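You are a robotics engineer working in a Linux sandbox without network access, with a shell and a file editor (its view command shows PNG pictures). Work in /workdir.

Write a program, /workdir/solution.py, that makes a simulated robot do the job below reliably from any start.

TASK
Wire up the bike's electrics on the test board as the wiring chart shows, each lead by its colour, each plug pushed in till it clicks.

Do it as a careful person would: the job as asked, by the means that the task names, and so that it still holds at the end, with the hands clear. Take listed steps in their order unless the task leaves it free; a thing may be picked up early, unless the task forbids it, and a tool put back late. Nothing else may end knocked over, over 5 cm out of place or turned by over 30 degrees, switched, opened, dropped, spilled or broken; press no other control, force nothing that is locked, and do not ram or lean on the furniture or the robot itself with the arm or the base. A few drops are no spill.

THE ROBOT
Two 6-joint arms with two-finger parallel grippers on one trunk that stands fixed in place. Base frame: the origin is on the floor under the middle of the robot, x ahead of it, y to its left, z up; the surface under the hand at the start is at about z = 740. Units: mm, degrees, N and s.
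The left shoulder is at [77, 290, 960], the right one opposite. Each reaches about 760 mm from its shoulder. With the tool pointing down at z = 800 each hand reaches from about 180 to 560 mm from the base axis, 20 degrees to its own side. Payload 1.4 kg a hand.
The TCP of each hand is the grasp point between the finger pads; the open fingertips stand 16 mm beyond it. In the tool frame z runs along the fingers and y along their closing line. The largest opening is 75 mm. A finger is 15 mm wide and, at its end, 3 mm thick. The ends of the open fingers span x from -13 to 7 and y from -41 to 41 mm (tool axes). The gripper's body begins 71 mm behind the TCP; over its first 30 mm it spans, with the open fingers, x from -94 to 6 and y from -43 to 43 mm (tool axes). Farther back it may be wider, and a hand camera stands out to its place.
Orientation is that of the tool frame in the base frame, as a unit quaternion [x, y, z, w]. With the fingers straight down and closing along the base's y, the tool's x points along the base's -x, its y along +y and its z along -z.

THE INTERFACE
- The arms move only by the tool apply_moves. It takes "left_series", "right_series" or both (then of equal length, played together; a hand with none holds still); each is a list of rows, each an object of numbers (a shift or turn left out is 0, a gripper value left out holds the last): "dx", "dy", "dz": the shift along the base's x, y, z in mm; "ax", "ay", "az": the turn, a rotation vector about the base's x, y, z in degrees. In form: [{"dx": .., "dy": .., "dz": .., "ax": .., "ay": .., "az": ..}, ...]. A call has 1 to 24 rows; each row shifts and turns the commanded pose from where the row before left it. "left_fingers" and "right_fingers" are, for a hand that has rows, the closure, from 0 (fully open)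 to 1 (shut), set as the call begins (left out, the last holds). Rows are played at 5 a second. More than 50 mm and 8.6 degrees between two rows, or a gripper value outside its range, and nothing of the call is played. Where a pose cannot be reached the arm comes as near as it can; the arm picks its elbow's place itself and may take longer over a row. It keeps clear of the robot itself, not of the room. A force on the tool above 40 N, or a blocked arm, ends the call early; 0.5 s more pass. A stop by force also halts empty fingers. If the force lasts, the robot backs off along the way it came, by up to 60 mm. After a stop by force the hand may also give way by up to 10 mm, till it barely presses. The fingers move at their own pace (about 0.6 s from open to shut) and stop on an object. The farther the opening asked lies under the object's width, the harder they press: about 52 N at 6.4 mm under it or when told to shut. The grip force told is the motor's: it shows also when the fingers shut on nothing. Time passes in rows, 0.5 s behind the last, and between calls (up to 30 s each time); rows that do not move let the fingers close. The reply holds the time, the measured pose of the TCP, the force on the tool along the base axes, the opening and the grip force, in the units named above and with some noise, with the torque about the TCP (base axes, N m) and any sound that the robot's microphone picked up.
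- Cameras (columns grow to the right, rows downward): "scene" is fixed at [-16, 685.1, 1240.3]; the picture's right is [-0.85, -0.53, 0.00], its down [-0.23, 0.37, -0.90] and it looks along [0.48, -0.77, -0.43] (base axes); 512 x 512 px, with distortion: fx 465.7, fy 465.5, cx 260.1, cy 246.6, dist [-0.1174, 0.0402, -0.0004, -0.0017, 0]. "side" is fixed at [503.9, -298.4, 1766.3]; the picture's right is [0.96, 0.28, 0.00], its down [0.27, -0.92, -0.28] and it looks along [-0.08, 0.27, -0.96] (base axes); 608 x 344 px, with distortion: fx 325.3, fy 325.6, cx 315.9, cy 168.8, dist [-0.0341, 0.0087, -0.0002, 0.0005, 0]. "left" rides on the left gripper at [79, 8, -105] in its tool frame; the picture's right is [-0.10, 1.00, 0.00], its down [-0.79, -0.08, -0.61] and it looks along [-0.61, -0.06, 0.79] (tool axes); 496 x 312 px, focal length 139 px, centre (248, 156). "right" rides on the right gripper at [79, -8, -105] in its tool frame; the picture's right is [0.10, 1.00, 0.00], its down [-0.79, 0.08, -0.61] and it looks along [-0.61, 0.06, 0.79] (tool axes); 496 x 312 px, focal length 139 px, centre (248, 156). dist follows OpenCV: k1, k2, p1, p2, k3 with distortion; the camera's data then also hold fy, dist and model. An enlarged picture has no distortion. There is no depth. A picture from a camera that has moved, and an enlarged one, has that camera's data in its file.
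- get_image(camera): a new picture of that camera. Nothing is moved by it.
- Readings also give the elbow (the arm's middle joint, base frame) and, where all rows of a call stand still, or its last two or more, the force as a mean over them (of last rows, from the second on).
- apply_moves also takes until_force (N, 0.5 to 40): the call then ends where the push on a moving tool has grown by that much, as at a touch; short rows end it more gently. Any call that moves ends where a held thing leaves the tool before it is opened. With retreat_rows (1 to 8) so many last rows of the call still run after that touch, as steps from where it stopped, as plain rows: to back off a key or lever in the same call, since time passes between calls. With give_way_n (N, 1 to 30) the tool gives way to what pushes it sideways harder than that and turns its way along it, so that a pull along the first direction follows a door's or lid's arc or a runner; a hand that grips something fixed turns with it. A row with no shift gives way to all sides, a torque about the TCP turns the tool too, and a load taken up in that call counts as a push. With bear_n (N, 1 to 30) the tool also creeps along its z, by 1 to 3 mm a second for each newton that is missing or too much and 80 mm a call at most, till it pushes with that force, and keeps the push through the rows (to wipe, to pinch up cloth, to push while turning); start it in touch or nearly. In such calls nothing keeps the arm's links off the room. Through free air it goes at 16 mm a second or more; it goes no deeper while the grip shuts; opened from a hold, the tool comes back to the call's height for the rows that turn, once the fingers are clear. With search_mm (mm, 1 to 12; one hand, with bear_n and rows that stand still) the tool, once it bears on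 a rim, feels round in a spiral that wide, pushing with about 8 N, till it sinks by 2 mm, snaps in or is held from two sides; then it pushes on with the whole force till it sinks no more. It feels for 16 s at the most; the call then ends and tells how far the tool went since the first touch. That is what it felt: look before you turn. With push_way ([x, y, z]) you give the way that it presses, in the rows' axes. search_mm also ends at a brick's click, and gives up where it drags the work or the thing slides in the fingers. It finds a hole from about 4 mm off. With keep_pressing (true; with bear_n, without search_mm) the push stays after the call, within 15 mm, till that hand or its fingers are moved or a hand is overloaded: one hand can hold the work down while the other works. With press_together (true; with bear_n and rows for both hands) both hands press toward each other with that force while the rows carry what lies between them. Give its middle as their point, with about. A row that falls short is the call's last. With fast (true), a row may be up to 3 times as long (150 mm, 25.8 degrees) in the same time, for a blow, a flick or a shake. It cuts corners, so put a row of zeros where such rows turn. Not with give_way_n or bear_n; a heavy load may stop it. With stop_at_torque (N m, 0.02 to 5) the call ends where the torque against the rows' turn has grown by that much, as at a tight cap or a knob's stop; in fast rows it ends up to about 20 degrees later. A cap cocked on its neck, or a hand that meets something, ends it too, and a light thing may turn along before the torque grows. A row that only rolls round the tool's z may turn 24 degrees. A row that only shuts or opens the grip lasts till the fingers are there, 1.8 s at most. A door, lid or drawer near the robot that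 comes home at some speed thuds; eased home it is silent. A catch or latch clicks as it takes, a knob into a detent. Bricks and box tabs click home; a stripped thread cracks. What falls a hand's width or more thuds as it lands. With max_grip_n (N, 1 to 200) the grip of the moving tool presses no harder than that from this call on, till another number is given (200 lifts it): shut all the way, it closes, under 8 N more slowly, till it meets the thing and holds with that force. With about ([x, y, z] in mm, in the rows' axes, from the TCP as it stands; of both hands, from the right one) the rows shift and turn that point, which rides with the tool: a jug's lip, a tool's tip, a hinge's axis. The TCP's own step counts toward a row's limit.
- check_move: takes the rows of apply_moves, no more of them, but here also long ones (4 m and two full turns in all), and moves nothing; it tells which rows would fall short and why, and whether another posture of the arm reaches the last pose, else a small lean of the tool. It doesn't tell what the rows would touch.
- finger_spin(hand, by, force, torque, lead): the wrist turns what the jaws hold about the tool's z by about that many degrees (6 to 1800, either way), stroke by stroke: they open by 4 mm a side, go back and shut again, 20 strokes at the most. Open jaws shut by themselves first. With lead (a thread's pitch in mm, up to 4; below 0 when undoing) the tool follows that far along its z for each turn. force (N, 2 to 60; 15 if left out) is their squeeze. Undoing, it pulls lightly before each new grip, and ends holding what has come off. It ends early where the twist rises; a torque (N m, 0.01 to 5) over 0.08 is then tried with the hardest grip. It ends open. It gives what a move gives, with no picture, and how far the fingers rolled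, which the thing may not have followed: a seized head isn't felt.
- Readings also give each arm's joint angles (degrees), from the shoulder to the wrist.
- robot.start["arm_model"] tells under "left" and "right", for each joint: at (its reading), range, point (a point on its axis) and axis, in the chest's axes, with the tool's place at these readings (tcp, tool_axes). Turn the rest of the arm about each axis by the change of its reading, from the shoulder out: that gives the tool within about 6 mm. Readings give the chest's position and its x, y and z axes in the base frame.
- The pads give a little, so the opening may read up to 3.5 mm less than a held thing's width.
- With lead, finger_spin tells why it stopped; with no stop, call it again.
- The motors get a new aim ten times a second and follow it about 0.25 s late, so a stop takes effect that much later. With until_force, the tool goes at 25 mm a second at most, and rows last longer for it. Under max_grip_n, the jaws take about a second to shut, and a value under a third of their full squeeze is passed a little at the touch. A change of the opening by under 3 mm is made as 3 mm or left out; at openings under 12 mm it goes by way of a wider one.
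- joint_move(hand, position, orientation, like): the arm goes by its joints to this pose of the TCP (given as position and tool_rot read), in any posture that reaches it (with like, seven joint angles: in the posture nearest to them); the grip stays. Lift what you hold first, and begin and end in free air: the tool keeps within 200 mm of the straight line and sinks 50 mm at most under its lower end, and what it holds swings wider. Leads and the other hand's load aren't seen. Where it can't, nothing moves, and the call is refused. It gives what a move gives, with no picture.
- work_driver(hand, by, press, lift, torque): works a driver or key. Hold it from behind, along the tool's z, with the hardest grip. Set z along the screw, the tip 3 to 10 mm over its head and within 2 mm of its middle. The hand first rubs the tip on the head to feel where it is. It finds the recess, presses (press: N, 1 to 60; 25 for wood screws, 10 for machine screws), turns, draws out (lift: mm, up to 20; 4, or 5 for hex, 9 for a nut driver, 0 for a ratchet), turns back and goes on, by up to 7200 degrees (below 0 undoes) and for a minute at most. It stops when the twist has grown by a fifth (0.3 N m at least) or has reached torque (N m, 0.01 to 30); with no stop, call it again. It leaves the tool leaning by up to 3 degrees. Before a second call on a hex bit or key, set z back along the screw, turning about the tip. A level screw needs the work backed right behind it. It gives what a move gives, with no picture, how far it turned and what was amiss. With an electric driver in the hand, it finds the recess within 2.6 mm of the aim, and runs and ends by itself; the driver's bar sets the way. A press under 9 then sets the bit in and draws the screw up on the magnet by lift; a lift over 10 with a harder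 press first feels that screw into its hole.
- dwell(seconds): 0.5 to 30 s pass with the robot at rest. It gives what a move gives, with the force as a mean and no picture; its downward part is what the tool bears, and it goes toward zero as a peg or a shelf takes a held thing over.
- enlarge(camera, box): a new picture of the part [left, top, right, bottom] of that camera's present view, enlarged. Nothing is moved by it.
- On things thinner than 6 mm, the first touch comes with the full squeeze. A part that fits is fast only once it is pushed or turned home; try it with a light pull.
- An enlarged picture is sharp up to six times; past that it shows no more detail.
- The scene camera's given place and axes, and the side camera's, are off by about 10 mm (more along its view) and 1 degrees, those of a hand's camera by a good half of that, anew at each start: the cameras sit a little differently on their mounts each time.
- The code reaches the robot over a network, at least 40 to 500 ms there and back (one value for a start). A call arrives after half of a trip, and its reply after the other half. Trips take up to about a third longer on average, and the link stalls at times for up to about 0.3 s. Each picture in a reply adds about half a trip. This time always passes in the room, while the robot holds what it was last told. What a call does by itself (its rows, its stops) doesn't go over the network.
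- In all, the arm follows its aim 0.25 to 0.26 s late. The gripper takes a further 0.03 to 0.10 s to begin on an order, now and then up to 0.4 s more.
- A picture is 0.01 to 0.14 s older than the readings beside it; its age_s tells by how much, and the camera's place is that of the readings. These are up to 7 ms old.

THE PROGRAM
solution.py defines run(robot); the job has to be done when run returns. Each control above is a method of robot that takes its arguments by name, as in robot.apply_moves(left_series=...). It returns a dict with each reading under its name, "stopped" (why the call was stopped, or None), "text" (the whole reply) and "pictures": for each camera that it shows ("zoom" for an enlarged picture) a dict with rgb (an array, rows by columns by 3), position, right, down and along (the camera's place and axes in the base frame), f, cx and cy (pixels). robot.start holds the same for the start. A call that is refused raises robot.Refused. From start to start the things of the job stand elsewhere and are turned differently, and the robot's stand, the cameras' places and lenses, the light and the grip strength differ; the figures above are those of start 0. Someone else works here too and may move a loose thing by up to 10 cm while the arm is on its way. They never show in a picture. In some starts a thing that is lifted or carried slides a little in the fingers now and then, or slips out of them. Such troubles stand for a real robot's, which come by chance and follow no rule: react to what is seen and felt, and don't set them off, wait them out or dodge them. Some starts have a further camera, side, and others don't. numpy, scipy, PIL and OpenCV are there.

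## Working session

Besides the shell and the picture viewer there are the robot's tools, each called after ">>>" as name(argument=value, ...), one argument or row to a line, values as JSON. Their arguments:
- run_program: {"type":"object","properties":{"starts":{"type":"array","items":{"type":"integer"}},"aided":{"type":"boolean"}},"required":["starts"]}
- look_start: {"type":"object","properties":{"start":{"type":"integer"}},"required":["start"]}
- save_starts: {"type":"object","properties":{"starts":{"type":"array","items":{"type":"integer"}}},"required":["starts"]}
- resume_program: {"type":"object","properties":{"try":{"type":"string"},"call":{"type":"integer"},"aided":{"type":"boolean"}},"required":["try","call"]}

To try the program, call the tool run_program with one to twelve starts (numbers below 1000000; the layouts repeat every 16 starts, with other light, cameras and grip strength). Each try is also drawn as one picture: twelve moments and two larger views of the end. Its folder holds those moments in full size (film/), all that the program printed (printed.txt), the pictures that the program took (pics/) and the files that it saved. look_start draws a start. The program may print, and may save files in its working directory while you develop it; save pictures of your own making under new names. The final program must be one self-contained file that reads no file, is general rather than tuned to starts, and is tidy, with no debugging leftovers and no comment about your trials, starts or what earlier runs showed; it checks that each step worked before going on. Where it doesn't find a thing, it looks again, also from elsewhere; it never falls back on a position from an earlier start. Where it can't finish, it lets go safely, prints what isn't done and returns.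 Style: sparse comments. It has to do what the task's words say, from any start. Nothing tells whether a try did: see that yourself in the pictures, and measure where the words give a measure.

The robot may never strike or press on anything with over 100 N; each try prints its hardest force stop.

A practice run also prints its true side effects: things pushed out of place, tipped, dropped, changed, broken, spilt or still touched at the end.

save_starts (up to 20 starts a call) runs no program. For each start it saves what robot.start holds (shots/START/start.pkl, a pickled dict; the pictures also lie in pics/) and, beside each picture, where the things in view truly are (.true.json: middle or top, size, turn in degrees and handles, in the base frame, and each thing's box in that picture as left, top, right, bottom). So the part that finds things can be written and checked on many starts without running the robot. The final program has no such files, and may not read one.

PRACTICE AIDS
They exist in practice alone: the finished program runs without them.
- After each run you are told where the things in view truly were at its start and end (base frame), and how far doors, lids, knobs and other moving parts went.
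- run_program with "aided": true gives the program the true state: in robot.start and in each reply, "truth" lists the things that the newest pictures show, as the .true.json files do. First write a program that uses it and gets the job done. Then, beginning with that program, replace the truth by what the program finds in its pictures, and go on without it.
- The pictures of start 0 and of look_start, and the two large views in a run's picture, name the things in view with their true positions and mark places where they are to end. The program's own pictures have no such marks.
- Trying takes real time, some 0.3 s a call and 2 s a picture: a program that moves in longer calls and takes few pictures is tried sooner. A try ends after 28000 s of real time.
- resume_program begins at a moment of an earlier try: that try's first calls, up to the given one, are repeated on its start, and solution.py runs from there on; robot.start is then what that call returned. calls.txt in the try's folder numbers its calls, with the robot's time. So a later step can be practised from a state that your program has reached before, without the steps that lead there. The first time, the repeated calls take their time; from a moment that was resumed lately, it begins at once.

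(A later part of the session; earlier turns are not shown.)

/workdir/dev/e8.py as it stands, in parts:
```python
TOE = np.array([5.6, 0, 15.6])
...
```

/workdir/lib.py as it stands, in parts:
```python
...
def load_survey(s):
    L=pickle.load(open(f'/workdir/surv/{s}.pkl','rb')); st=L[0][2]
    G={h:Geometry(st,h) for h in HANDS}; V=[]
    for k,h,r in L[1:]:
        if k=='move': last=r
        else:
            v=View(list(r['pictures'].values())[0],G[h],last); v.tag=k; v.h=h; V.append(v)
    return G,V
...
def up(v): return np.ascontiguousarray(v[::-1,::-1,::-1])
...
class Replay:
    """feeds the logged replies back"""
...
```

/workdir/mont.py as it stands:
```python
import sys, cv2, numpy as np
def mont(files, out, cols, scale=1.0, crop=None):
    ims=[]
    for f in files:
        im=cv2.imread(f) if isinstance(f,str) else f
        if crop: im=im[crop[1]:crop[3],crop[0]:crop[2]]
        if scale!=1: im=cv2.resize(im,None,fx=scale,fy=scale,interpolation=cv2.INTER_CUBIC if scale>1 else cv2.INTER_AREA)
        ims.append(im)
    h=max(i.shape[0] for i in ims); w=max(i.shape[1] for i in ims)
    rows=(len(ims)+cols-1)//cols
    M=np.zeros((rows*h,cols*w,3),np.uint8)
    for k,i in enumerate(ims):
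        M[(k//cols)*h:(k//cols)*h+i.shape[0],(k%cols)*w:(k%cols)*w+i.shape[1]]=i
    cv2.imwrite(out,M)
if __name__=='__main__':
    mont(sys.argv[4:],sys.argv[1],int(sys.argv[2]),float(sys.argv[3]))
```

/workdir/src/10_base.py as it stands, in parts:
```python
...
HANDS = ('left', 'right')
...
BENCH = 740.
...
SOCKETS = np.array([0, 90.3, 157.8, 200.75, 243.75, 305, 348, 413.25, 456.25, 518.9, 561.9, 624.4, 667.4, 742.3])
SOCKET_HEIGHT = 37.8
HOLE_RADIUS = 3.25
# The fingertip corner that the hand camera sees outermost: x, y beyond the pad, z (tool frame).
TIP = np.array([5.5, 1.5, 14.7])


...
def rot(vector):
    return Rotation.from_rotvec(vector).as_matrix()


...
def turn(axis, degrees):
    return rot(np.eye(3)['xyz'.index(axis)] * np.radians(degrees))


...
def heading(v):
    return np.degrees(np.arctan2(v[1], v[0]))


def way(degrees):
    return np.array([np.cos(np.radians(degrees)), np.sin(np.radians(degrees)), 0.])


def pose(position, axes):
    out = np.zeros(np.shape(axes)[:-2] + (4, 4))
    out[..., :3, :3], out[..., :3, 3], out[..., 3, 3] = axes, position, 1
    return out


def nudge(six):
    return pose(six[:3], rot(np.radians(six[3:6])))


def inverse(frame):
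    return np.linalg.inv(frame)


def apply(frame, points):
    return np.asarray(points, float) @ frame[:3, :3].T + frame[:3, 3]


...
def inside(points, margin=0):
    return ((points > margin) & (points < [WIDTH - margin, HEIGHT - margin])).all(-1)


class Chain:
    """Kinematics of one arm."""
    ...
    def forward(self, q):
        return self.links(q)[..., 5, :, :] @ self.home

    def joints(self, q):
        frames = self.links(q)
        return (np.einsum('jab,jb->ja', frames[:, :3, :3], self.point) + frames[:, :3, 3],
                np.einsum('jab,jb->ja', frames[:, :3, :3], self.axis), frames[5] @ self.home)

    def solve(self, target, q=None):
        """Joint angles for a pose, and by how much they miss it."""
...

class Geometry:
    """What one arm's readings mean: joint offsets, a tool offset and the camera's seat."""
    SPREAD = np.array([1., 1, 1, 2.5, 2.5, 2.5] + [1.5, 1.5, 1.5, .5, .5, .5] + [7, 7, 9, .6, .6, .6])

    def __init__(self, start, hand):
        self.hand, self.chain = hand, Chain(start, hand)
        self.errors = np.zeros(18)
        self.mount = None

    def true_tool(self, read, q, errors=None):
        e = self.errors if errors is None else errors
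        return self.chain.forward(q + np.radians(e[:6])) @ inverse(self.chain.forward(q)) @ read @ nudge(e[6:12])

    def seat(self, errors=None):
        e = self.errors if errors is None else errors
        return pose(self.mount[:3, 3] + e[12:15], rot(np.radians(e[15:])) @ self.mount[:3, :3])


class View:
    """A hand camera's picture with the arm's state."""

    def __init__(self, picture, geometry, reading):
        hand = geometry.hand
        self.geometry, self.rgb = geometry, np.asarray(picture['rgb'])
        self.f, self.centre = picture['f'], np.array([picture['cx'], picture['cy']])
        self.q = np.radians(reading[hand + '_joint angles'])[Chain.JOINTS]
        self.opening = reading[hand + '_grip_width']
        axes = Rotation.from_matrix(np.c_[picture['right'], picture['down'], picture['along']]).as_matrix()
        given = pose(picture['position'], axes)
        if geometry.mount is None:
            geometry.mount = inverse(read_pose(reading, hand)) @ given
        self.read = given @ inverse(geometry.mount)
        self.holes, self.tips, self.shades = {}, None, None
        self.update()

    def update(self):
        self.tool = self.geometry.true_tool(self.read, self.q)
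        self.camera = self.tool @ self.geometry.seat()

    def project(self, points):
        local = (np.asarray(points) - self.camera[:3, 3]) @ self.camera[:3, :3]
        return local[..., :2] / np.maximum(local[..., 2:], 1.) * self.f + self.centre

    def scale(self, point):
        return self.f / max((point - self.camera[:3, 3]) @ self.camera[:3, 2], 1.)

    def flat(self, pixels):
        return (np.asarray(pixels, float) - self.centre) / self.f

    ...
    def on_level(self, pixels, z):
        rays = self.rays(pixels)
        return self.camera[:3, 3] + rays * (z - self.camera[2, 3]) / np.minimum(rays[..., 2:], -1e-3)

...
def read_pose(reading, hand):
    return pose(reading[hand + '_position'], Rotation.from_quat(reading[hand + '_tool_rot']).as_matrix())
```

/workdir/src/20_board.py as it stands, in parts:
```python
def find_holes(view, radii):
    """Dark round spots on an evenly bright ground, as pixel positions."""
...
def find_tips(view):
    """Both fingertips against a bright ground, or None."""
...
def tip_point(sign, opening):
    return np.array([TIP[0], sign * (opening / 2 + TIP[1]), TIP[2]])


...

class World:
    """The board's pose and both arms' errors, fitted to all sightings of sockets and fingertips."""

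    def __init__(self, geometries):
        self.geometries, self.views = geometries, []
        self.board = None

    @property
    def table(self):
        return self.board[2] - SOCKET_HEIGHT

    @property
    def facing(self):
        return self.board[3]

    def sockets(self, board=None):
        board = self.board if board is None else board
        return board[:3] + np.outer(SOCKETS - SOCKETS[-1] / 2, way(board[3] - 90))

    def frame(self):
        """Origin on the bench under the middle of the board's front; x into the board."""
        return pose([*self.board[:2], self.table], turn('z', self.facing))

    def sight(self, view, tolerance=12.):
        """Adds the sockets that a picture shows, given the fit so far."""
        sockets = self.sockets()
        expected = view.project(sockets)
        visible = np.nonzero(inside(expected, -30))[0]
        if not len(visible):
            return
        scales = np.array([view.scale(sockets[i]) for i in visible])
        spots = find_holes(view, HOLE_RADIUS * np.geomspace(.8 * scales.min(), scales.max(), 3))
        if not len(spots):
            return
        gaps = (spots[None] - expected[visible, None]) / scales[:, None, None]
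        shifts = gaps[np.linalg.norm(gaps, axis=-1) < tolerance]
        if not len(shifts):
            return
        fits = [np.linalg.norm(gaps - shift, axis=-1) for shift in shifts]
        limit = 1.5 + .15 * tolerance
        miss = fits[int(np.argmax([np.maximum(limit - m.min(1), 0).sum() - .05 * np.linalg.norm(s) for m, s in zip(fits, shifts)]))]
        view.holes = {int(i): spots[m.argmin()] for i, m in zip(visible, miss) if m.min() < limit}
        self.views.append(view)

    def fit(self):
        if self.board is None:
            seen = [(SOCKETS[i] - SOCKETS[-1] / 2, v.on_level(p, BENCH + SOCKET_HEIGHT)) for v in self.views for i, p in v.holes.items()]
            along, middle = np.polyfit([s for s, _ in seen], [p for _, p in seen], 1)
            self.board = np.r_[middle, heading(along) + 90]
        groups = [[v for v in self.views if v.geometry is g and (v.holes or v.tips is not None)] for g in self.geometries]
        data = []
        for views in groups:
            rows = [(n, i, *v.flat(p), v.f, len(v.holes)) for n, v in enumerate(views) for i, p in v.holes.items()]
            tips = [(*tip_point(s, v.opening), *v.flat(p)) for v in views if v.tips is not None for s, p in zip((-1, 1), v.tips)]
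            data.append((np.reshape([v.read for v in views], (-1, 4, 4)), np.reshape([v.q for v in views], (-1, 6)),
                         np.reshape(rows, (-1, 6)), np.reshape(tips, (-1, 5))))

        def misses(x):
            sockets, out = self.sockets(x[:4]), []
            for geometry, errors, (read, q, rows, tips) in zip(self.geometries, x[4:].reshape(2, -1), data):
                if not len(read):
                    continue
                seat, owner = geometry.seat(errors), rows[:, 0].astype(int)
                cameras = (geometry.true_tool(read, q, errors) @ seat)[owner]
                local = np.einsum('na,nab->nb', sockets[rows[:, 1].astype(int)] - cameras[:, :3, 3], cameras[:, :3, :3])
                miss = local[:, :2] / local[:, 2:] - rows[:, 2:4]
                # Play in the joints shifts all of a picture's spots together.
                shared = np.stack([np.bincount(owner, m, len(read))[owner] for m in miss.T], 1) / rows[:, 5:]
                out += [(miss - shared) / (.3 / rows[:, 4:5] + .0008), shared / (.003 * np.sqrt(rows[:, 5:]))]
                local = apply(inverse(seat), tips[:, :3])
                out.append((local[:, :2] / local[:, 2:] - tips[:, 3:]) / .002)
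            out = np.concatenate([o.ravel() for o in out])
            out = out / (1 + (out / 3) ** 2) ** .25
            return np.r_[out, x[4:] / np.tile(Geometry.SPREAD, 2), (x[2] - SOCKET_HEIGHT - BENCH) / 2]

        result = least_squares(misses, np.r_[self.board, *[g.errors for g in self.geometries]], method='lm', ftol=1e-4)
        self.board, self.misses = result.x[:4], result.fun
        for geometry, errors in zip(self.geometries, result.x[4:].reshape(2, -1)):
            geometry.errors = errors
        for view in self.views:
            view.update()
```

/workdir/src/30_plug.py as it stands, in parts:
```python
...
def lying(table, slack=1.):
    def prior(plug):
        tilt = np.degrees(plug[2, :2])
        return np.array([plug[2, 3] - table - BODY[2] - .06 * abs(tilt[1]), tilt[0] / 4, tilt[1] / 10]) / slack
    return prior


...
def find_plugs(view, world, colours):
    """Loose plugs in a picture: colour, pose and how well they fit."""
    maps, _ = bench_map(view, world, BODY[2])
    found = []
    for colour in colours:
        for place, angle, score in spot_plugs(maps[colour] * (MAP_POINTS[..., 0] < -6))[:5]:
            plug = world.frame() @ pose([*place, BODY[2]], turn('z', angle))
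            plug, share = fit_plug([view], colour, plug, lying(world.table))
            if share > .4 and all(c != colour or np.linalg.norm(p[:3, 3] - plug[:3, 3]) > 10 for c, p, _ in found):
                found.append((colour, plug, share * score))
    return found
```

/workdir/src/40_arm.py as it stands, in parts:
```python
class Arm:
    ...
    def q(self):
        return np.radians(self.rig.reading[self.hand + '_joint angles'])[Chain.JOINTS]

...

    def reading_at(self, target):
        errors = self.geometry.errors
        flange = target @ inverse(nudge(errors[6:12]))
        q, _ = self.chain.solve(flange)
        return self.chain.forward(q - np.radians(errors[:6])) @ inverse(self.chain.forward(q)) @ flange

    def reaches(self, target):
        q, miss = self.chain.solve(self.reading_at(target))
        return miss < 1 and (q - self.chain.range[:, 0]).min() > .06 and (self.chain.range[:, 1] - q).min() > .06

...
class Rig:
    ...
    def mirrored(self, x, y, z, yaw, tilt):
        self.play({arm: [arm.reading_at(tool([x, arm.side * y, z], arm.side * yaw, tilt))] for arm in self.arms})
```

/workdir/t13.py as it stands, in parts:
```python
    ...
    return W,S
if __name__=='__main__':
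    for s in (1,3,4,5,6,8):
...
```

```bash
cd /workdir
cat > t17.py <<'E'
from lib import *
D={}
for s in (1,3,4,5,6,8):
    W,S=pickle.load(open(f'surv/shots{s}.pkl','rb'))
    R=Replay(f'runs/015_start{s}')
    # history of joint readings for direction
    for v in W.views: v.tag='survey'
    for v in S:
        if v.tag in('top','wide40','touchwide','prewide','near','open'):
            v.update(); W.sight(v,7)
    for v in W.views: v.rgb=None; v.shades=None
    D[s]=(W,[v for v in S if v.tag=='touch'])
    for v in D[s][1]: v.rgb=None
    print(s,len(W.views),[len(v.holes) for v in W.views])
pickle.dump(D,open('surv/model.pkl','wb'))
E
python3 t17.py
cat > t18.py <<'E'
from lib import *
D=pickle.load(open('surv/model.pkl','rb'))
MASS=[(1,.5,1.5),(2,.5,1.0),(3,.3,.4),(4,.3,.4),(5,.45,.9)]
def gravity(C,q):
    P,A,now=C.joints(q); ends=np.vstack([P[1:],now[:3,3]]); tau=np.zeros(6)
    for j,f,m in MASS:
        c=P[j]+f*(ends[j]-P[j]); tau[:j+1]+=np.cross(A[:j+1],c-P[:j+1])@[0,0,-9.81*m]/1000
    return tau
def study(s,h,mode,show=False):
    W,T=D[s]; g=W.geometries[HANDS.index(h)]; V=[v for v in W.views if v.geometry is g and v.holes]
    if len(V)<10: return None
    C=g.chain; q=np.array([v.q for v in V]); read=np.array([v.read for v in V]); G=np.array([gravity(C,x) for x in q])
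    rest=inverse(C.forward(q))@read
    rows=np.array([(n,i,*v.flat(p),v.f) for n,v in enumerate(V) for i,p in v.holes.items()]); own=rows[:,0].astype(int); idx=rows[:,1].astype(int)
    X=491.5 if W.board[0]<515 else 541.5
    def res(x,raw=False):
        dq=np.radians(x[:6])+np.radians(G*x[18:24])
        cams=(C.forward(q+dq)@rest@nudge(x[6:12])@g.seat(x[:18]))[own]
        S=W.sockets(np.r_[X+x[24],W.board[1]+x[25],778+x[26],x[27]])[idx]; S[:,2]+=np.radians(x[28])*(SOCKETS[idx]-371)
        l=np.einsum('na,nab->nb',S-cams[:,:3,3],cams[:,:3,:3]); z=l[:,2:]*x[29]/100+l[:,2:]
        m=l[:,:2]/z-rows[:,2:4]
        if raw: return m*z
        m=m/.002
        return np.r_[(m/(1+(m/2)**2)**.25).ravel(),x/sp]
    sp=np.r_[1.5,1.5,1.5,3,3,3,[.01]*6,7,7,9,.6,.6,.6,[1e-4]*6,.5,10,.3,.05,.02,1e-3]
    if 'sag' in mode: sp[19:23]=[.3,.3,1,1]
    if 'base' in mode: sp[24:29]=[10,10,10,1,1]
    if 'f' in mode: sp[29]=2
    if 'rot' in mode: sp[15:18]=3
    r=least_squares(res,np.r_[g.errors[:6],[0]*6,g.errors[12:],[0]*12],method='lm',x_scale=sp)
    m=res(r.x,True)
    if show:
        print(s,h,'q',r.x[:6].round(1),'seat',r.x[12:18].round(1),'sag',r.x[19:23],'base',r.x[24:].round(1),'cost',round(r.cost/len(m),2))
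        tt=[]
        for v in T:
            if v.geometry is g:
                t=C.forward(v.q+np.radians(r.x[:6]+gravity(C,v.q)*r.x[18:24]))@inverse(C.forward(v.q))@v.read; tt.append(apply(t,[5.6,0,15.6])[2]-740-r.x[26])
        print('    touch',np.round(tt,1),' '.join('%s:%.1f'%(V[n].tag[:3],m[own==n].mean(0)[1]) for n in range(len(V))))
    return r.cost/len(m)
if __name__=='__main__':
    for mode in((),('sag',),('base',),('f',),('rot',),('sag','base'),('sag','base','f','rot')):
        print(mode,np.array([c for c in[study(s,h,mode) for s in D for h in HANDS] if c]))
    for s in D:
        for h in HANDS: study(s,h,('sag',),True)
E
python3 t18.py
```

```text
1 42 [0, 0, 10, 6, 1, 5, 8, 7, 4, 7, 5, 2, 8, 5, 5, 5, 8, 7, 5, 3, 2, 2, 3, 3, 7, 3, 3, 1, 1, 1, 2, 5, 6, 3, 4, 2, 3, 3, 2, 2, 2, 2]
3 25 [0, 0, 9, 7, 2, 3, 8, 8, 6, 7, 6, 2, 7, 7, 6, 4, 7, 4, 2, 2, 2, 2, 2, 2, 4]
4 44 [0, 0, 8, 5, 0, 5, 8, 6, 5, 6, 8, 1, 11, 6, 6, 7, 11, 5, 3, 4, 2, 2, 8, 4, 3, 4, 2, 2, 3, 3, 8, 6, 3, 5, 2, 3, 3, 2, 1, 2, 2, 2, 2, 3]
5 48 [0, 0, 9, 8, 2, 2, 8, 8, 7, 7, 6, 4, 6, 8, 4, 4, 7, 6, 4, 3, 2, 2, 2, 2, 5, 3, 2, 3, 1, 1, 1, 3, 7, 5, 4, 5, 2, 2, 2, 3, 3, 3, 3, 4, 4, 3, 4, 3]
6 47 [0, 0, 9, 6, 1, 5, 8, 7, 5, 7, 5, 2, 9, 7, 6, 5, 9, 4, 1, 3, 2, 2, 2, 3, 7, 2, 3, 1, 1, 1, 3, 6, 5, 4, 5, 3, 2, 3, 3, 5, 2, 1, 4, 2, 2, 2, 3]
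8 45 [0, 0, 6, 6, 2, 2, 7, 8, 8, 6, 6, 3, 9, 6, 7, 4, 9, 5, 2, 3, 3, 2, 2, 3, 6, 2, 1, 2, 2, 2, 9, 5, 2, 2, 3, 3, 3, 3, 7, 3, 4, 1, 1, 1, 3]
() [2.32 2.03 1.35 2.52 1.94 1.78 1.43 2.39 4.09 1.5  2.97]
('sag',) [1.56 1.36 1.   2.18 1.18 1.61 1.18 1.87 2.49 1.37 2.68]
('base',) [1.44 1.33 0.97 1.41 1.48 1.29 1.3  1.4  1.98 1.45 1.89]
('f',) [2.11 2.03 1.31 2.47 1.94 1.77 1.42 2.33 4.03 1.5  2.93]
('rot',) [2.28 2.02 1.35 2.5  1.94 1.76 1.43 2.38 4.05 1.48 2.95]
('sag', 'base') [1.27 1.13 0.83 1.06 1.02 1.05 1.02 1.19 1.55 1.31 1.54]
('sag', 'base', 'f', 'rot') [1.25 1.11 0.82 1.02 1.   1.02 1.01 1.17 1.52 1.29 1.52]
1 left q [ 0.4  0.7  0.1 -1.8 -0.6 -0. ] seat [-2.4 10.4 -5.   0.  -0.3 -0.2] sag [ 0.02  0.01 -0.61 -0.36] base [ 1.2  1.9  0.  -0.1 -0.  -0. ] cost 1.56
    touch [-6.6 -6.8] sur:-0.1 sur:0.1 sur:0.4 sur:0.0 sur:0.1 sur:0.3 sur:-0.3 top:0.3 wid:-0.1 tou:0.4 pre:-0.2 nea:0.2 ope:0.1 top:-0.4 wid:-0.3 pre:0.1 nea:-0.3 ope:-0.2
1 right q [ 0.   0.5  0.1 -1.1 -0.5 -1.8] seat [-5.2 -0.5 -1.2  0.1 -0.3 -0.1] sag [ 0.03  0.   -0.41  0.2 ] base [ 1.5  1.6 -0.1  0.1 -0.   0. ] cost 1.36
    touch [-4.8 -6.4] sur:0.6 sur:0.1 sur:-0.7 sur:-0.6 sur:0.0 sur:0.1 sur:-0.2 top:0.4 wid:0.3 tou:0.1 pre:0.1 nea:-0.1 nea:-0.0 nea:0.2 ope:-0.0 top:-0.1 wid:0.1 pre:-0.1 nea:-0.2 nea:-0.4 nea:-0.1 ope:-0.4
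3 right q [ 0.4  0.1 -0.2  0.9  1.5 -2.4] seat [-17.   -0.5   3.9  -0.2  -0.7  -0. ] sag [ 0.   -0.01  0.16  1.55] base [-1.2  5.4 -0.1 -0.1 -0.  -0. ] cost 1.0
    touch [-1.1 50.1] sur:0.4 sur:0.2 sur:-0.2 sur:-0.2 sur:0.0 sur:-0.3 sur:-0.1 top:0.2 wid:-0.2 tou:0.5 pre:-0.1 nea:-0.0 nea:0.1 nea:0.1 ope:-0.1 top:-0.1
4 left q [-1.   1.  -1.2  2.8  0.1 -0.3] seat [ 0.2 -3.5 -3.3  0.7  0.2 -0.2] sag [0.04 0.06 0.53 1.17] base [-2.  -2.9 -0.1  0.2  0.   0. ] cost 2.18
    touch [-3.1 -3.7] sur:0.1 sur:0.3 sur:-0.0 sur:-0.3 sur:-0.8 sur:-0.3 top:0.4 wid:-0.0 tou:0.6 pre:-0.1 nea:-0.1 ope:-0.0 top:1.1 wid:-0.0 tou:2.0 pre:-0.0 nea:0.4 nea:0.2 nea:0.4 ope:-0.0
4 right q [-0.7 -0.2 -0.6  2.1 -1.2 -0.8] seat [ 9.1  1.6 -6.   0.8 -0.4  0. ] sag [0.02 0.02 0.45 2.75] base [-2.  -4.5  0.  -0.1 -0.  -0. ] cost 1.18
    touch [1.3 1.9] sur:0.2 sur:0.1 sur:0.0 sur:-0.1 sur:-0.0 sur:-0.7 sur:-0.3 top:-0.1 wid:-0.0 tou:0.8 pre:-0.2 nea:0.2 ope:-0.0 top:0.1 wid:0.5 tou:0.1 pre:-0.2 nea:0.2 nea:-0.2 nea:0.1 ope:-0.1
5 left q [-0.5  1.5 -1.   2.3 -0.4  4.1] seat [-3.  -0.6 -8.3  0.5 -0.5 -0.2] sag [-0.    0.02  0.02  1.56] base [-2.6 -8.6 -0.1  0.1  0.   0. ] cost 1.61
    touch [-5.  -5.4] sur:-0.2 sur:0.1 sur:0.4 sur:-0.1 sur:0.1 sur:-0.9 sur:0.1 top:0.2 wid:-0.4 tou:0.7 pre:-0.1 nea:-0.3 nea:0.1 nea:-0.4 ope:0.0 top:0.1 wid:-0.1 tou:0.5 pre:-0.1 nea:0.3 nea:0.1 nea:0.0 ope:-0.2
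5 right q [ 0.   0.6 -0.3  0.5  1.2  2.2] seat [  1.1   1.  -10.4  -0.2  -0.4   0.1] sag [ 0.01  0.04 -0.07  1.3 ] base [-1.3 -7.6 -0.2 -0.1 -0.   0. ] cost 1.18
    touch [-3.4 -5. ] sur:0.5 sur:0.1 sur:-0.2 sur:-0.2 sur:-0.3 sur:-0.6 sur:-0.1 top:0.2 wid:0.2 tou:0.7 pre:-0.1 nea:0.1 nea:0.3 nea:0.0 ope:-0.2 top:-0.1 wid:-0.1 tou:0.6 pre:0.1 nea:0.0 nea:0.3 nea:-0.2 ope:-0.2
6 left q [-0.3  0.3 -1.   2.6  0.   1.3] seat [-9.2 -3.9  7.9 -0.3 -0.3 -0.1] sag [0.03 0.02 0.67 2.08] base [ -2.2 -16.9   0.    0.2   0.    0. ] cost 1.87
    touch [-0.3 -1.2] sur:0.0 sur:0.0 sur:0.2 sur:-0.3 sur:0.0 sur:-0.3 sur:-0.5 top:0.5 wid:0.1 tou:0.2 pre:-0.1 nea:-0.6 nea:-0.1 nea:-0.1 ope:-0.4 top:-0.5 wid:0.1 tou:1.2 pre:0.3 nea:0.2 nea:-0.1 nea:0.3 ope:0.1
6 right q [ 0.1  0.6  0.7 -2.8 -0.3 -3.1] seat [-4.2 -0.8  4.1 -0.6 -1.   0.1] sag [ 0.01  0.02 -0.83  0.29] base [  3.6 -14.   -0.1   0.1   0.    0. ] cost 2.49
    touch [-8.7 -9.7] sur:0.5 sur:0.1 sur:-0.5 sur:-0.6 sur:0.8 sur:-1.0 sur:-0.1 top:0.3 wid:0.4 tou:0.1 pre:0.3 nea:-0.1 nea:0.0 nea:0.0 ope:0.0 top:0.1 wid:0.3 pre:-0.5 nea:-0.7 nea:0.1 nea:-0.7 ope:-1.4
8 left q [ 0.6 -0.7  0.6 -0.3  1.4  2. ] seat [-11.4   1.4  18.6   0.1  -0.1  -0.3] sag [0.05 0.   0.24 1.04] base [-0.5  8.4 -0.1  0.   0.  -0. ] cost 1.37
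    touch [-1.8 -2. ] sur:-0.2 sur:0.2 sur:0.5 sur:-0.2 sur:0.2 sur:-0.8 sur:-0.2 top:0.2 wid:0.1 tou:0.4 pre:-0.0 nea:-0.1 nea:-0.4 nea:0.1 ope:-0.1 top:0.0 wid:0.2 pre:-0.0 nea:0.1 nea:-0.0 nea:-0.0 ope:0.0
8 right q [-0.1  0.3  0.3  1.7  2.4 -5.4] seat [-2.8 -0.2 -8.8  0.  -0.5 -0.3] sag [0.03 0.01 0.14 1.57] base [-4.2 -0.  -0.3 -0.2 -0.   0. ] cost 2.68
    touch [-2.2 -3.6] sur:0.5 sur:0.2 sur:-0.1 sur:-0.0 sur:-0.4 sur:-1.4 sur:-0.0 top:0.1 wid:-0.6 tou:-0.2 pre:0.5 nea:-0.1 nea:0.5 nea:2.7 ope:-0.4 top:0.7 wid:0.6 tou:1.3 pre:0.0 nea:0.2 ope:-0.2
```

```bash
cd /workdir && cat > t19.py <<'E'
from t18 import *
def study2(s,h,mode,show=False):
    W,T=D[s]; g=W.geometries[HANDS.index(h)]; V=[v for v in W.views if v.geometry is g and v.holes]
    if len(V)<10: return None
    C=g.chain; q=np.array([v.q for v in V]); read=np.array([v.read for v in V]); G=np.array([gravity(C,x) for x in q])
    rest=inverse(C.forward(q))@read
    rows=np.array([(n,i,*v.flat(p),v.f) for n,v in enumerate(V) for i,p in v.holes.items()]); own=rows[:,0].astype(int); idx=rows[:,1].astype(int)
    X=491.5 if W.board[0]<515 else 541.5; q0=q.mean(0); G0=G.mean(0)*0
    P0=C.point.copy()
    sp=dict(off=[1.5,1.5,1.5,3,3,3],seat=[10,10,10,.7,.7,.7],y=[10])
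    if 'sag' in mode: sp['sag']=[1e-4,.2,.2,1,1,1e-4]
    if 'gain' in mode: sp['gain']=[.02]*6
    if 'base' in mode: sp['base']=[8,8,8,1,1,1]
    if 'baset' in mode: sp['base']=[8,8,8,1e-3,1e-3,1e-3]
    if 'links' in mode: sp['links']=[3]*18
    if 'sin' in mode: sp['sin']=[1]*12
    if 'sin2' in mode: sp['sin2']=[.5]*12
    keys=list(sp); cuts=np.cumsum([len(sp[k]) for k in keys])[:-1]; SP=np.concatenate([sp[k] for k in keys])
    def res(x):
        p=dict(zip(keys,np.split(x,cuts)))
        dq=np.radians(p['off']+(G-G0)*p.get('sag',0))+(q-q0)*p.get('gain',0)
        if 'sin' in p: dq=dq+np.radians(np.sin(q)*p['sin'][:6]+np.cos(q)*p['sin'][6:])
        if 'sin2' in p: dq=dq+np.radians(np.sin(2*q)*p['sin2'][:6]+np.cos(2*q)*p['sin2'][6:])
        if 'links' in p: C.point=P0+np.cumsum(p['links'].reshape(6,3),0)
        cams=(nudge(p.get('base',np.zeros(6)))@C.forward(q+dq)@rest@g.seat(np.r_[np.zeros(12),p['seat']]))[own]; C.point=P0
        S=W.sockets(np.r_[X,W.board[1]+p['y'][0],778,0])[idx]
        l=np.einsum('na,nab->nb',S-cams[:,:3,3],cams[:,:3,:3])
        m=(l[:,:2]/l[:,2:]-rows[:,2:4])/.002
        return np.r_[(m/(1+(m/2)**2)**.25).ravel(),x/SP]
    x=np.zeros(len(SP)); x[:6]=g.errors[:6]; x[6:12]=g.errors[12:]
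    r=least_squares(res,x,method='lm',x_scale=SP,ftol=1e-5)
    ev=r.cost+.5*np.linalg.slogdet((r.jac*SP).T@(r.jac*SP))[1]
    if show: print(s,h,*[f'{k} {v.round(2 if k in("gain","sag") else 1)}' for k,v in zip(keys,np.split(r.x,cuts))])
    return ev
if __name__=='__main__':
  for mode in((),('sag',),('base',),('baset',),('gain',),('links',),('sin',),('sin2',),('sag','base'),('sag','gain'),('sag','links'),('gain','base'),('sag','base','gain','links','sin')):
    e=np.array([c for c in[study2(s,h,mode) for s in D for h in HANDS] if c]); print(mode,e.round(0),e.sum().round(0))
E
python3 t19.py
```

```text
() [217. 286. 164. 263. 325. 266. 175. 299. 560. 177. 382.] 3115.0
('sag',) [166. 193. 128. 235. 201. 241. 168. 235. 325. 177. 363.] 2433.0
('base',) [150. 181. 119. 161. 212. 183. 167. 175. 235. 181. 220.] 1985.0
('baset',) [147. 177. 117. 160. 208. 180. 164. 174. 234. 178. 220.] 1960.0
('gain',) [161. 168. 102. 209. 178. 176. 148. 188. 210. 179. 235.] 1955.0
('links',) [145. 159. 110. 161. 173. 164. 139. 163. 202. 179. 198.] 1793.0
('sin',) [141. 153.  98. 188. 160. 169. 131. 181. 190. 175. 220.] 1807.0
('sin2',) [138. 149.  97. 182. 150. 165. 130. 188. 189. 175. 206.] 1768.0
('sag', 'base') [147. 172. 119. 143. 174. 170. 153. 167. 206. 179. 200.] 1830.0
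('sag', 'gain') [150. 167. 106. 167. 172. 168. 138. 174. 210. 181. 198.] 1830.0
('sag', 'links') [145. 164. 111. 160. 165. 160. 143. 166. 204. 174. 195.] 1789.0
('gain', 'base') [148. 165. 103. 154. 177. 167. 145. 170. 200. 184. 191.] 1803.0
('sag', 'base', 'gain', 'links', 'sin') [146. 154. 108. 151. 155. 159. 134. 156. 179. 179. 187.] 1708.0
```

```bash
cd /workdir && python3 - <<'E'
import re
p='/workdir/src/10_base.py'; s=open(p).read()
a=s.index('class Geometry:'); b=s.index('class View:')
s=s[:a]+'''class Geometry:
    """What one arm's readings mean: errors of its tool, camera seat, base and joints."""
    TOOL, SEAT, BASE, JOINTS = slice(0, 6), slice(6, 12), slice(12, 15), slice(15, 33)
    SPREAD = np.array([5, 4, 5, .3, .3, .3] + [7, 7, 9, .6, .6, .6] + [3, 3, 4] + [1, 1, 1, 2.5, 2.5, 2.5] + [.3] * 12)

    def __init__(self, start, hand):
        self.hand, self.chain = hand, Chain(start, hand)
        self.errors = np.zeros(len(self.SPREAD))
        picture = start['pictures'][hand]
        self.mount = inverse(read_pose(start, hand)) @ camera_pose(picture)
        self.white = np.percentile(np.reshape(picture['rgb'], (-1, 3)), 95, axis=0)

    def joint_errors(self, q, errors):
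        offset, sine, cosine = errors[self.JOINTS].reshape(3, 6)
        return np.radians(offset + sine * np.sin(2 * q) + cosine * np.cos(2 * q))

    def true_tool(self, read, q, errors=None):
        e = self.errors if errors is None else errors
        moved = self.chain.forward(q + self.joint_errors(q, e)) @ inverse(self.chain.forward(q))
        return pose(e[self.BASE], np.eye(3)) @ moved @ read @ nudge(e[self.TOOL])

    def reading_at(self, target):
        flange = pose(-self.errors[self.BASE], np.eye(3)) @ target @ inverse(nudge(self.errors[self.TOOL]))
        true, _ = self.chain.solve(flange)
        q = true - self.joint_errors(true - self.joint_errors(true, self.errors), self.errors)
        return self.chain.forward(q) @ inverse(self.chain.forward(true)) @ flange

    def seat(self, errors=None):
        e = (self.errors if errors is None else errors)[self.SEAT]
        return pose(self.mount[:3, 3] + e[:3], rot(np.radians(e[3:])) @ self.mount[:3, :3])


'''+s[b:]
a=s.index("        axes = Rotation.from_matrix(np.c_[picture['right']"); b=s.index("        self.holes, self.tips")
s=s[:a]+"        self.read = camera_pose(picture) @ inverse(geometry.mount)\n"+s[b:]
s+='''

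def camera_pose(picture):
    axes = np.c_[picture['right'], picture['down'], picture['along']]
    return pose(picture['position'], Rotation.from_matrix(axes).as_matrix())
'''
s=s.replace("SOCKET_HEIGHT = 37.8","SOCKET_HEIGHT = 38.").replace("TIP = np.array([5.5, 1.5, 14.7])","TIP = np.array([5.5, 1.5, 14.7])\nTOE = np.array([5.6, 0., 15.6])")
open(p,'w').write(s)
p='/workdir/src/40_arm.py'; s=open(p).read()
a=s.index('    def reading_at'); b=s.index('    def reaches')
s=s[:a]+s[b:]
s=s.replace('self.reading_at(','self.geometry.reading_at(').replace('arm.reading_at(','arm.geometry.reading_at(')
open(p,'w').write(s)
p='/workdir/src/20_board.py'; s=open(p).read()
a=s.index('class World:')
s=s[:a]+'''class World:
    """The board's pose and both arms' errors, fitted to all sightings of sockets and fingertips."""

    def __init__(self, geometries):
        self.geometries, self.views, self.touches = geometries, [], []
        self.board = None

    @property
    def facing(self):
        return self.board[2]

    def sockets(self, board=None):
        x, y, facing = self.board if board is None else board
        return [x, y, BENCH + SOCKET_HEIGHT] + np.outer(SOCKETS - SOCKETS[-1] / 2, way(facing - 90))

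    def frame(self):
        """Origin on the bench under the middle of the board's front; x into the board."""
        return pose([*self.board[:2], BENCH], turn('z', self.facing))

    def sight(self, view, tolerance=12.):
        """Notes the sockets that a picture shows, given the fit so far."""
        sockets = self.sockets()
        expected = view.project(sockets)
        visible = np.nonzero(inside(expected, -30))[0]
        if not len(visible):
            return
        scales = np.array([view.scale(sockets[i]) for i in visible])
        spots = find_holes(view, HOLE_RADIUS * np.geomspace(.8 * scales.min(), scales.max(), 3))
        if not len(spots):
            return
        gaps = (spots[None] - expected[visible, None]) / scales[:, None, None]
        shifts = gaps[np.linalg.norm(gaps, axis=-1) < tolerance]
        if not len(shifts):
            return
        fits = [np.linalg.norm(gaps - shift, axis=-1) for shift in shifts]
        limit = 1.5 + .15 * tolerance
        miss = fits[int(np.argmax([np.maximum(limit - m.min(1), 0).sum() - .05 * np.linalg.norm(s) for m, s in zip(fits, shifts)]))]
        view.holes = {int(i): spots[m.argmin()] for i, m in zip(visible, miss) if m.min() < limit}
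        self.views.append(view)

    def misses(self, geometry):
        """The misses of one arm's sightings as a function of the board's pose and the arm's errors."""
        views = [v for v in self.views if v.geometry is geometry and v.holes]
        touches = [t for t in self.touches if t[0] is geometry]
        read = np.reshape([v.read for v in views] + [t[1] for t in touches], (-1, 4, 4))
        q = np.reshape([v.q for v in views] + [t[2] for t in touches], (-1, 6))
        rows = np.reshape([(n, i, *v.flat(p), v.f, len(v.holes)) for n, v in enumerate(views) for i, p in v.holes.items()], (-1, 6))
        tips = np.reshape([(*tip_point(s, v.opening), *v.flat(p)) for v in self.views
                           if v.geometry is geometry and v.tips is not None for s, p in zip((-1, 1), v.tips)], (-1, 5))
        owner = rows[:, 0].astype(int)

        def misses(x):
            seat, tools = geometry.seat(x[3:]), geometry.true_tool(read, q, x[3:])
            cameras = (tools @ seat)[owner]
            local = np.einsum('na,nab->nb', self.sockets(x[:3])[rows[:, 1].astype(int)] - cameras[:, :3, 3], cameras[:, :3, :3])
            miss = local[:, :2] / local[:, 2:] - rows[:, 2:4]
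            # Play in the joints shifts all of a picture's spots together.
            shared = np.stack([np.bincount(owner, m, len(read))[owner] for m in miss.T], 1) / rows[:, 5:]
            local = apply(inverse(seat), tips[:, :3])
            out = np.r_[((miss - shared) / (.3 / rows[:, 4:5] + .0008)).ravel(), (shared / (.003 * np.sqrt(rows[:, 5:]))).ravel(),
                        ((local[:, :2] / local[:, 2:] - tips[:, 3:]) / .002).ravel(),
                        (tools[len(views):, 2] @ np.r_[TOE, 1] - BENCH) / .7]
            return out / (1 + (out / 2) ** 2) ** .35
        return misses

    def fit(self, rounds=3):
        if self.board is None:
            seen = [(SOCKETS[i] - SOCKETS[-1] / 2, v.on_level(p, BENCH + SOCKET_HEIGHT)) for v in self.views for i, p in v.holes.items()]
            along, middle = np.polyfit([s for s, _ in seen], [p for _, p in seen], 1)
            self.board, rounds = np.r_[middle[:2], heading(along) + 90], 12
        size = len(Geometry.SPREAD)
        functions = [self.misses(g) for g in self.geometries]
        parts = [np.r_[:3, 3 + k * size:3 + (k + 1) * size] for k in range(2)]
        firmness = np.r_[0, 0, 0, np.tile(Geometry.SPREAD, 2) ** -2]
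        x = np.r_[self.board, self.geometries[0].errors, self.geometries[1].errors]
        for _ in range(rounds):
            normal, slope = np.diag(firmness + 1e-4), firmness * x
            for misses, part in zip(functions, parts):
                miss = misses(x[part])
                jac = np.array([misses(x[part] + .01 * e) - miss for e in np.eye(len(part))]) / .01
                normal[np.ix_(part, part)] += jac @ jac.T
                slope[part] += jac @ miss
            x = x - np.linalg.solve(normal, slope)
        self.board = x[:3]
        for geometry, part in zip(self.geometries, parts):
            geometry.errors = x[part[3:]]
        for view in self.views:
            view.update()
'''
# robust weights applied outside, as iteratively reweighted least squares
s=s.replace("            return out / (1 + (out / 2) ** 2) ** .35\n","            return out\n")
s=s.replace("""                normal[np.ix_(part, part)] += jac @ jac.T
                slope[part] += jac @ miss
""","""                weighted = jac / (1 + (miss / softness) ** 2)
                normal[np.ix_(part, part)] += weighted @ jac.T
                slope[part] += weighted @ miss
""").replace("        for _ in range(rounds):\n            normal","        for softness in np.r_[np.geomspace(loose, 2, rounds), 2]:\n            normal").replace("def fit(self, rounds=3):","def fit(self, loose=6., rounds=3):").replace("self.board, rounds = np.r_[middle[:2], heading(along) + 90], 12","self.board, loose, rounds = np.r_[middle[:2], heading(along) + 90], 100, 9")
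s=s.replace("out = np.r_[((miss - shared)","return np.r_[((miss - shared)").replace("""                        ((local[:, :2] / local[:, 2:] - tips""","""                         ((local[:, :2] / local[:, 2:] - tips""").replace("""                        (tools[len(views):""","""                         (tools[len(views):""").replace("            return out\n        return misses","        return misses")
open(p,'w').write(s)
p='/workdir/src/30_plug.py'; s=open(p).read()
s=s.replace('lying(world.table)','lying(BENCH)')
open(p,'w').write(s)
E
cat > t20.py <<'E'
from lib import *
import copy
ims=[]
for s in range(16):
    G,V=load_survey(s)
    for h in HANDS:
        C=[v for v in V if v.tag=='cal' and v.h==h]
        v=copy.copy(C[0]); st=np.array([c.rgb for c in C]); v.rgb=st.max(0)
        t=find_tips(v); v2=copy.copy(v); v2.rgb=st.mean(0).astype(np.uint8); t2=find_tips(v2)
        c=[x for x in V if x.tag=='chart' and x.h==h][0]; t3=find_tips(c)
        f=lambda t,v: v.flat(t).ravel()*135 if t is not None else np.full(4,np.nan)
        print(s,h,(f(t2,v)-f(t,v)).round(1),(f(t3,c)-f(t,v)).round(1))
        im=v.rgb.copy()
        if t is not None:
            for p in t: cv2.circle(im,tuple(p.astype(int)),1,(0,255,0),-1)
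        if s<6: ims.append(up(im)[60:220,100:400])
mont(ims,'v/a.png',4)
E
python3 t20.py
```

```text
0 left [-0.1 -0.  -0.  -0. ] [ 0.1  0.1 -0.3  0.1]
0 right [ 0.5 -0.4 -0.1  0. ] [-0.2  1.  -0.2  0.4]
1 left [-0.2 -0.2 -0.   0.2] [ 0.   0.3  0.1 -0.1]
1 right [-0.1 -0.1  0.1  0.1] [-1.2 -0.3 -0.1 -0.1]
2 left [ 0.   0.3  0.1 -0.1] [ 0.1  0.5 -0.   0.1]
2 right [-0.1 -0.1  0.   0. ] [-15.8 -15.2  -0.1   0.1]
3 left [0.1 0.  0.2 0.1] [ 0.1  0.   0.1 -0. ]
3 right [-2.8  2.6 -0.  -0.1] [-3.2  1.1  0.1 -0. ]
4 left [-0.1 -0.   0.  -0.2] [0.3 0.3 0.1 0. ]
4 right [-0.  -0.   0.1 -0.2] [-0.2  0.3  0.1 -0.1]
5 left [-0.2  0.2  0.1  0.1] [-0.3  0.3  0.1  0.4]
5 right [-0.1  0.2  0.1 -0.2] [ 0.   0.3 -0.1 -0.1]
6 left [ 0.1  0.3 -0.1 -0.1] [0.1 0.3 0.  0.4]
6 right [0.1 0.1 0.  0. ] [ 0.1  0.1  0.1 -0.1]
7 left [0.  0.  0.3 0. ] [0.  0.6 0.5 0.7]
7 right [ 0.1 -0.   0.   0. ] [-0.4 -0.1  0.   0. ]
8 left [-0.1  0.1  0.1 -0.1] [0.1 0.2 0.2 0.1]
8 right [ 0.  0. -0.  0.] [ 0.8 -0.5 -0.   0.2]
9 left [-0.   0.2 -0.1  0.1] [0.1 0.4 0.3 0.2]
9 right [-0.2 -0.2  0.1 -0.2] [-0.  -0.1  0.2  0.2]
10 left [ 0.1  0.3  0.1 -0.1] [-0.2  0.1  0.2  0.2]
10 right [ 0.  -0.   0.   0.1] [-0.1  0.1  0.1  0.2]
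11 left [-0.  -0.  -0.  -0.1] [ 0.8 -0.8 -0.   0.3]
11 right [-0.1 -0.  -0.  -0.1] [ 0.1 -0.1  0.1  0.2]
12 left [0. 0. 0. 0.] [-0.3 -0.2  0.  -0.2]
12 right [-0.2 -0.1  0.   0. ] [ 0.3 -0.7  0.1  0.4]
13 left [-0.   0.1  0.   0. ] [ 0.1 -0.3 -0.   0.1]
13 right [-0.1 -0.   0.  -0. ] [ 1.2 -0.8  0.  -0.1]
14 left [-0.2  0.1 -0.1  0. ] [-0.4  0.5 -0.1  0.2]
14 right [-0.2 -0.1  0.   0. ] [-0.  -0.1  0.1  0.2]
15 left [-0.1  0.1  0.1 -0.1] [0.1 0.3 0.4 0.3]
15 right [-0.1 -0.   0.1 -0.2] [-0.   0.4  0.2  0.3]
```

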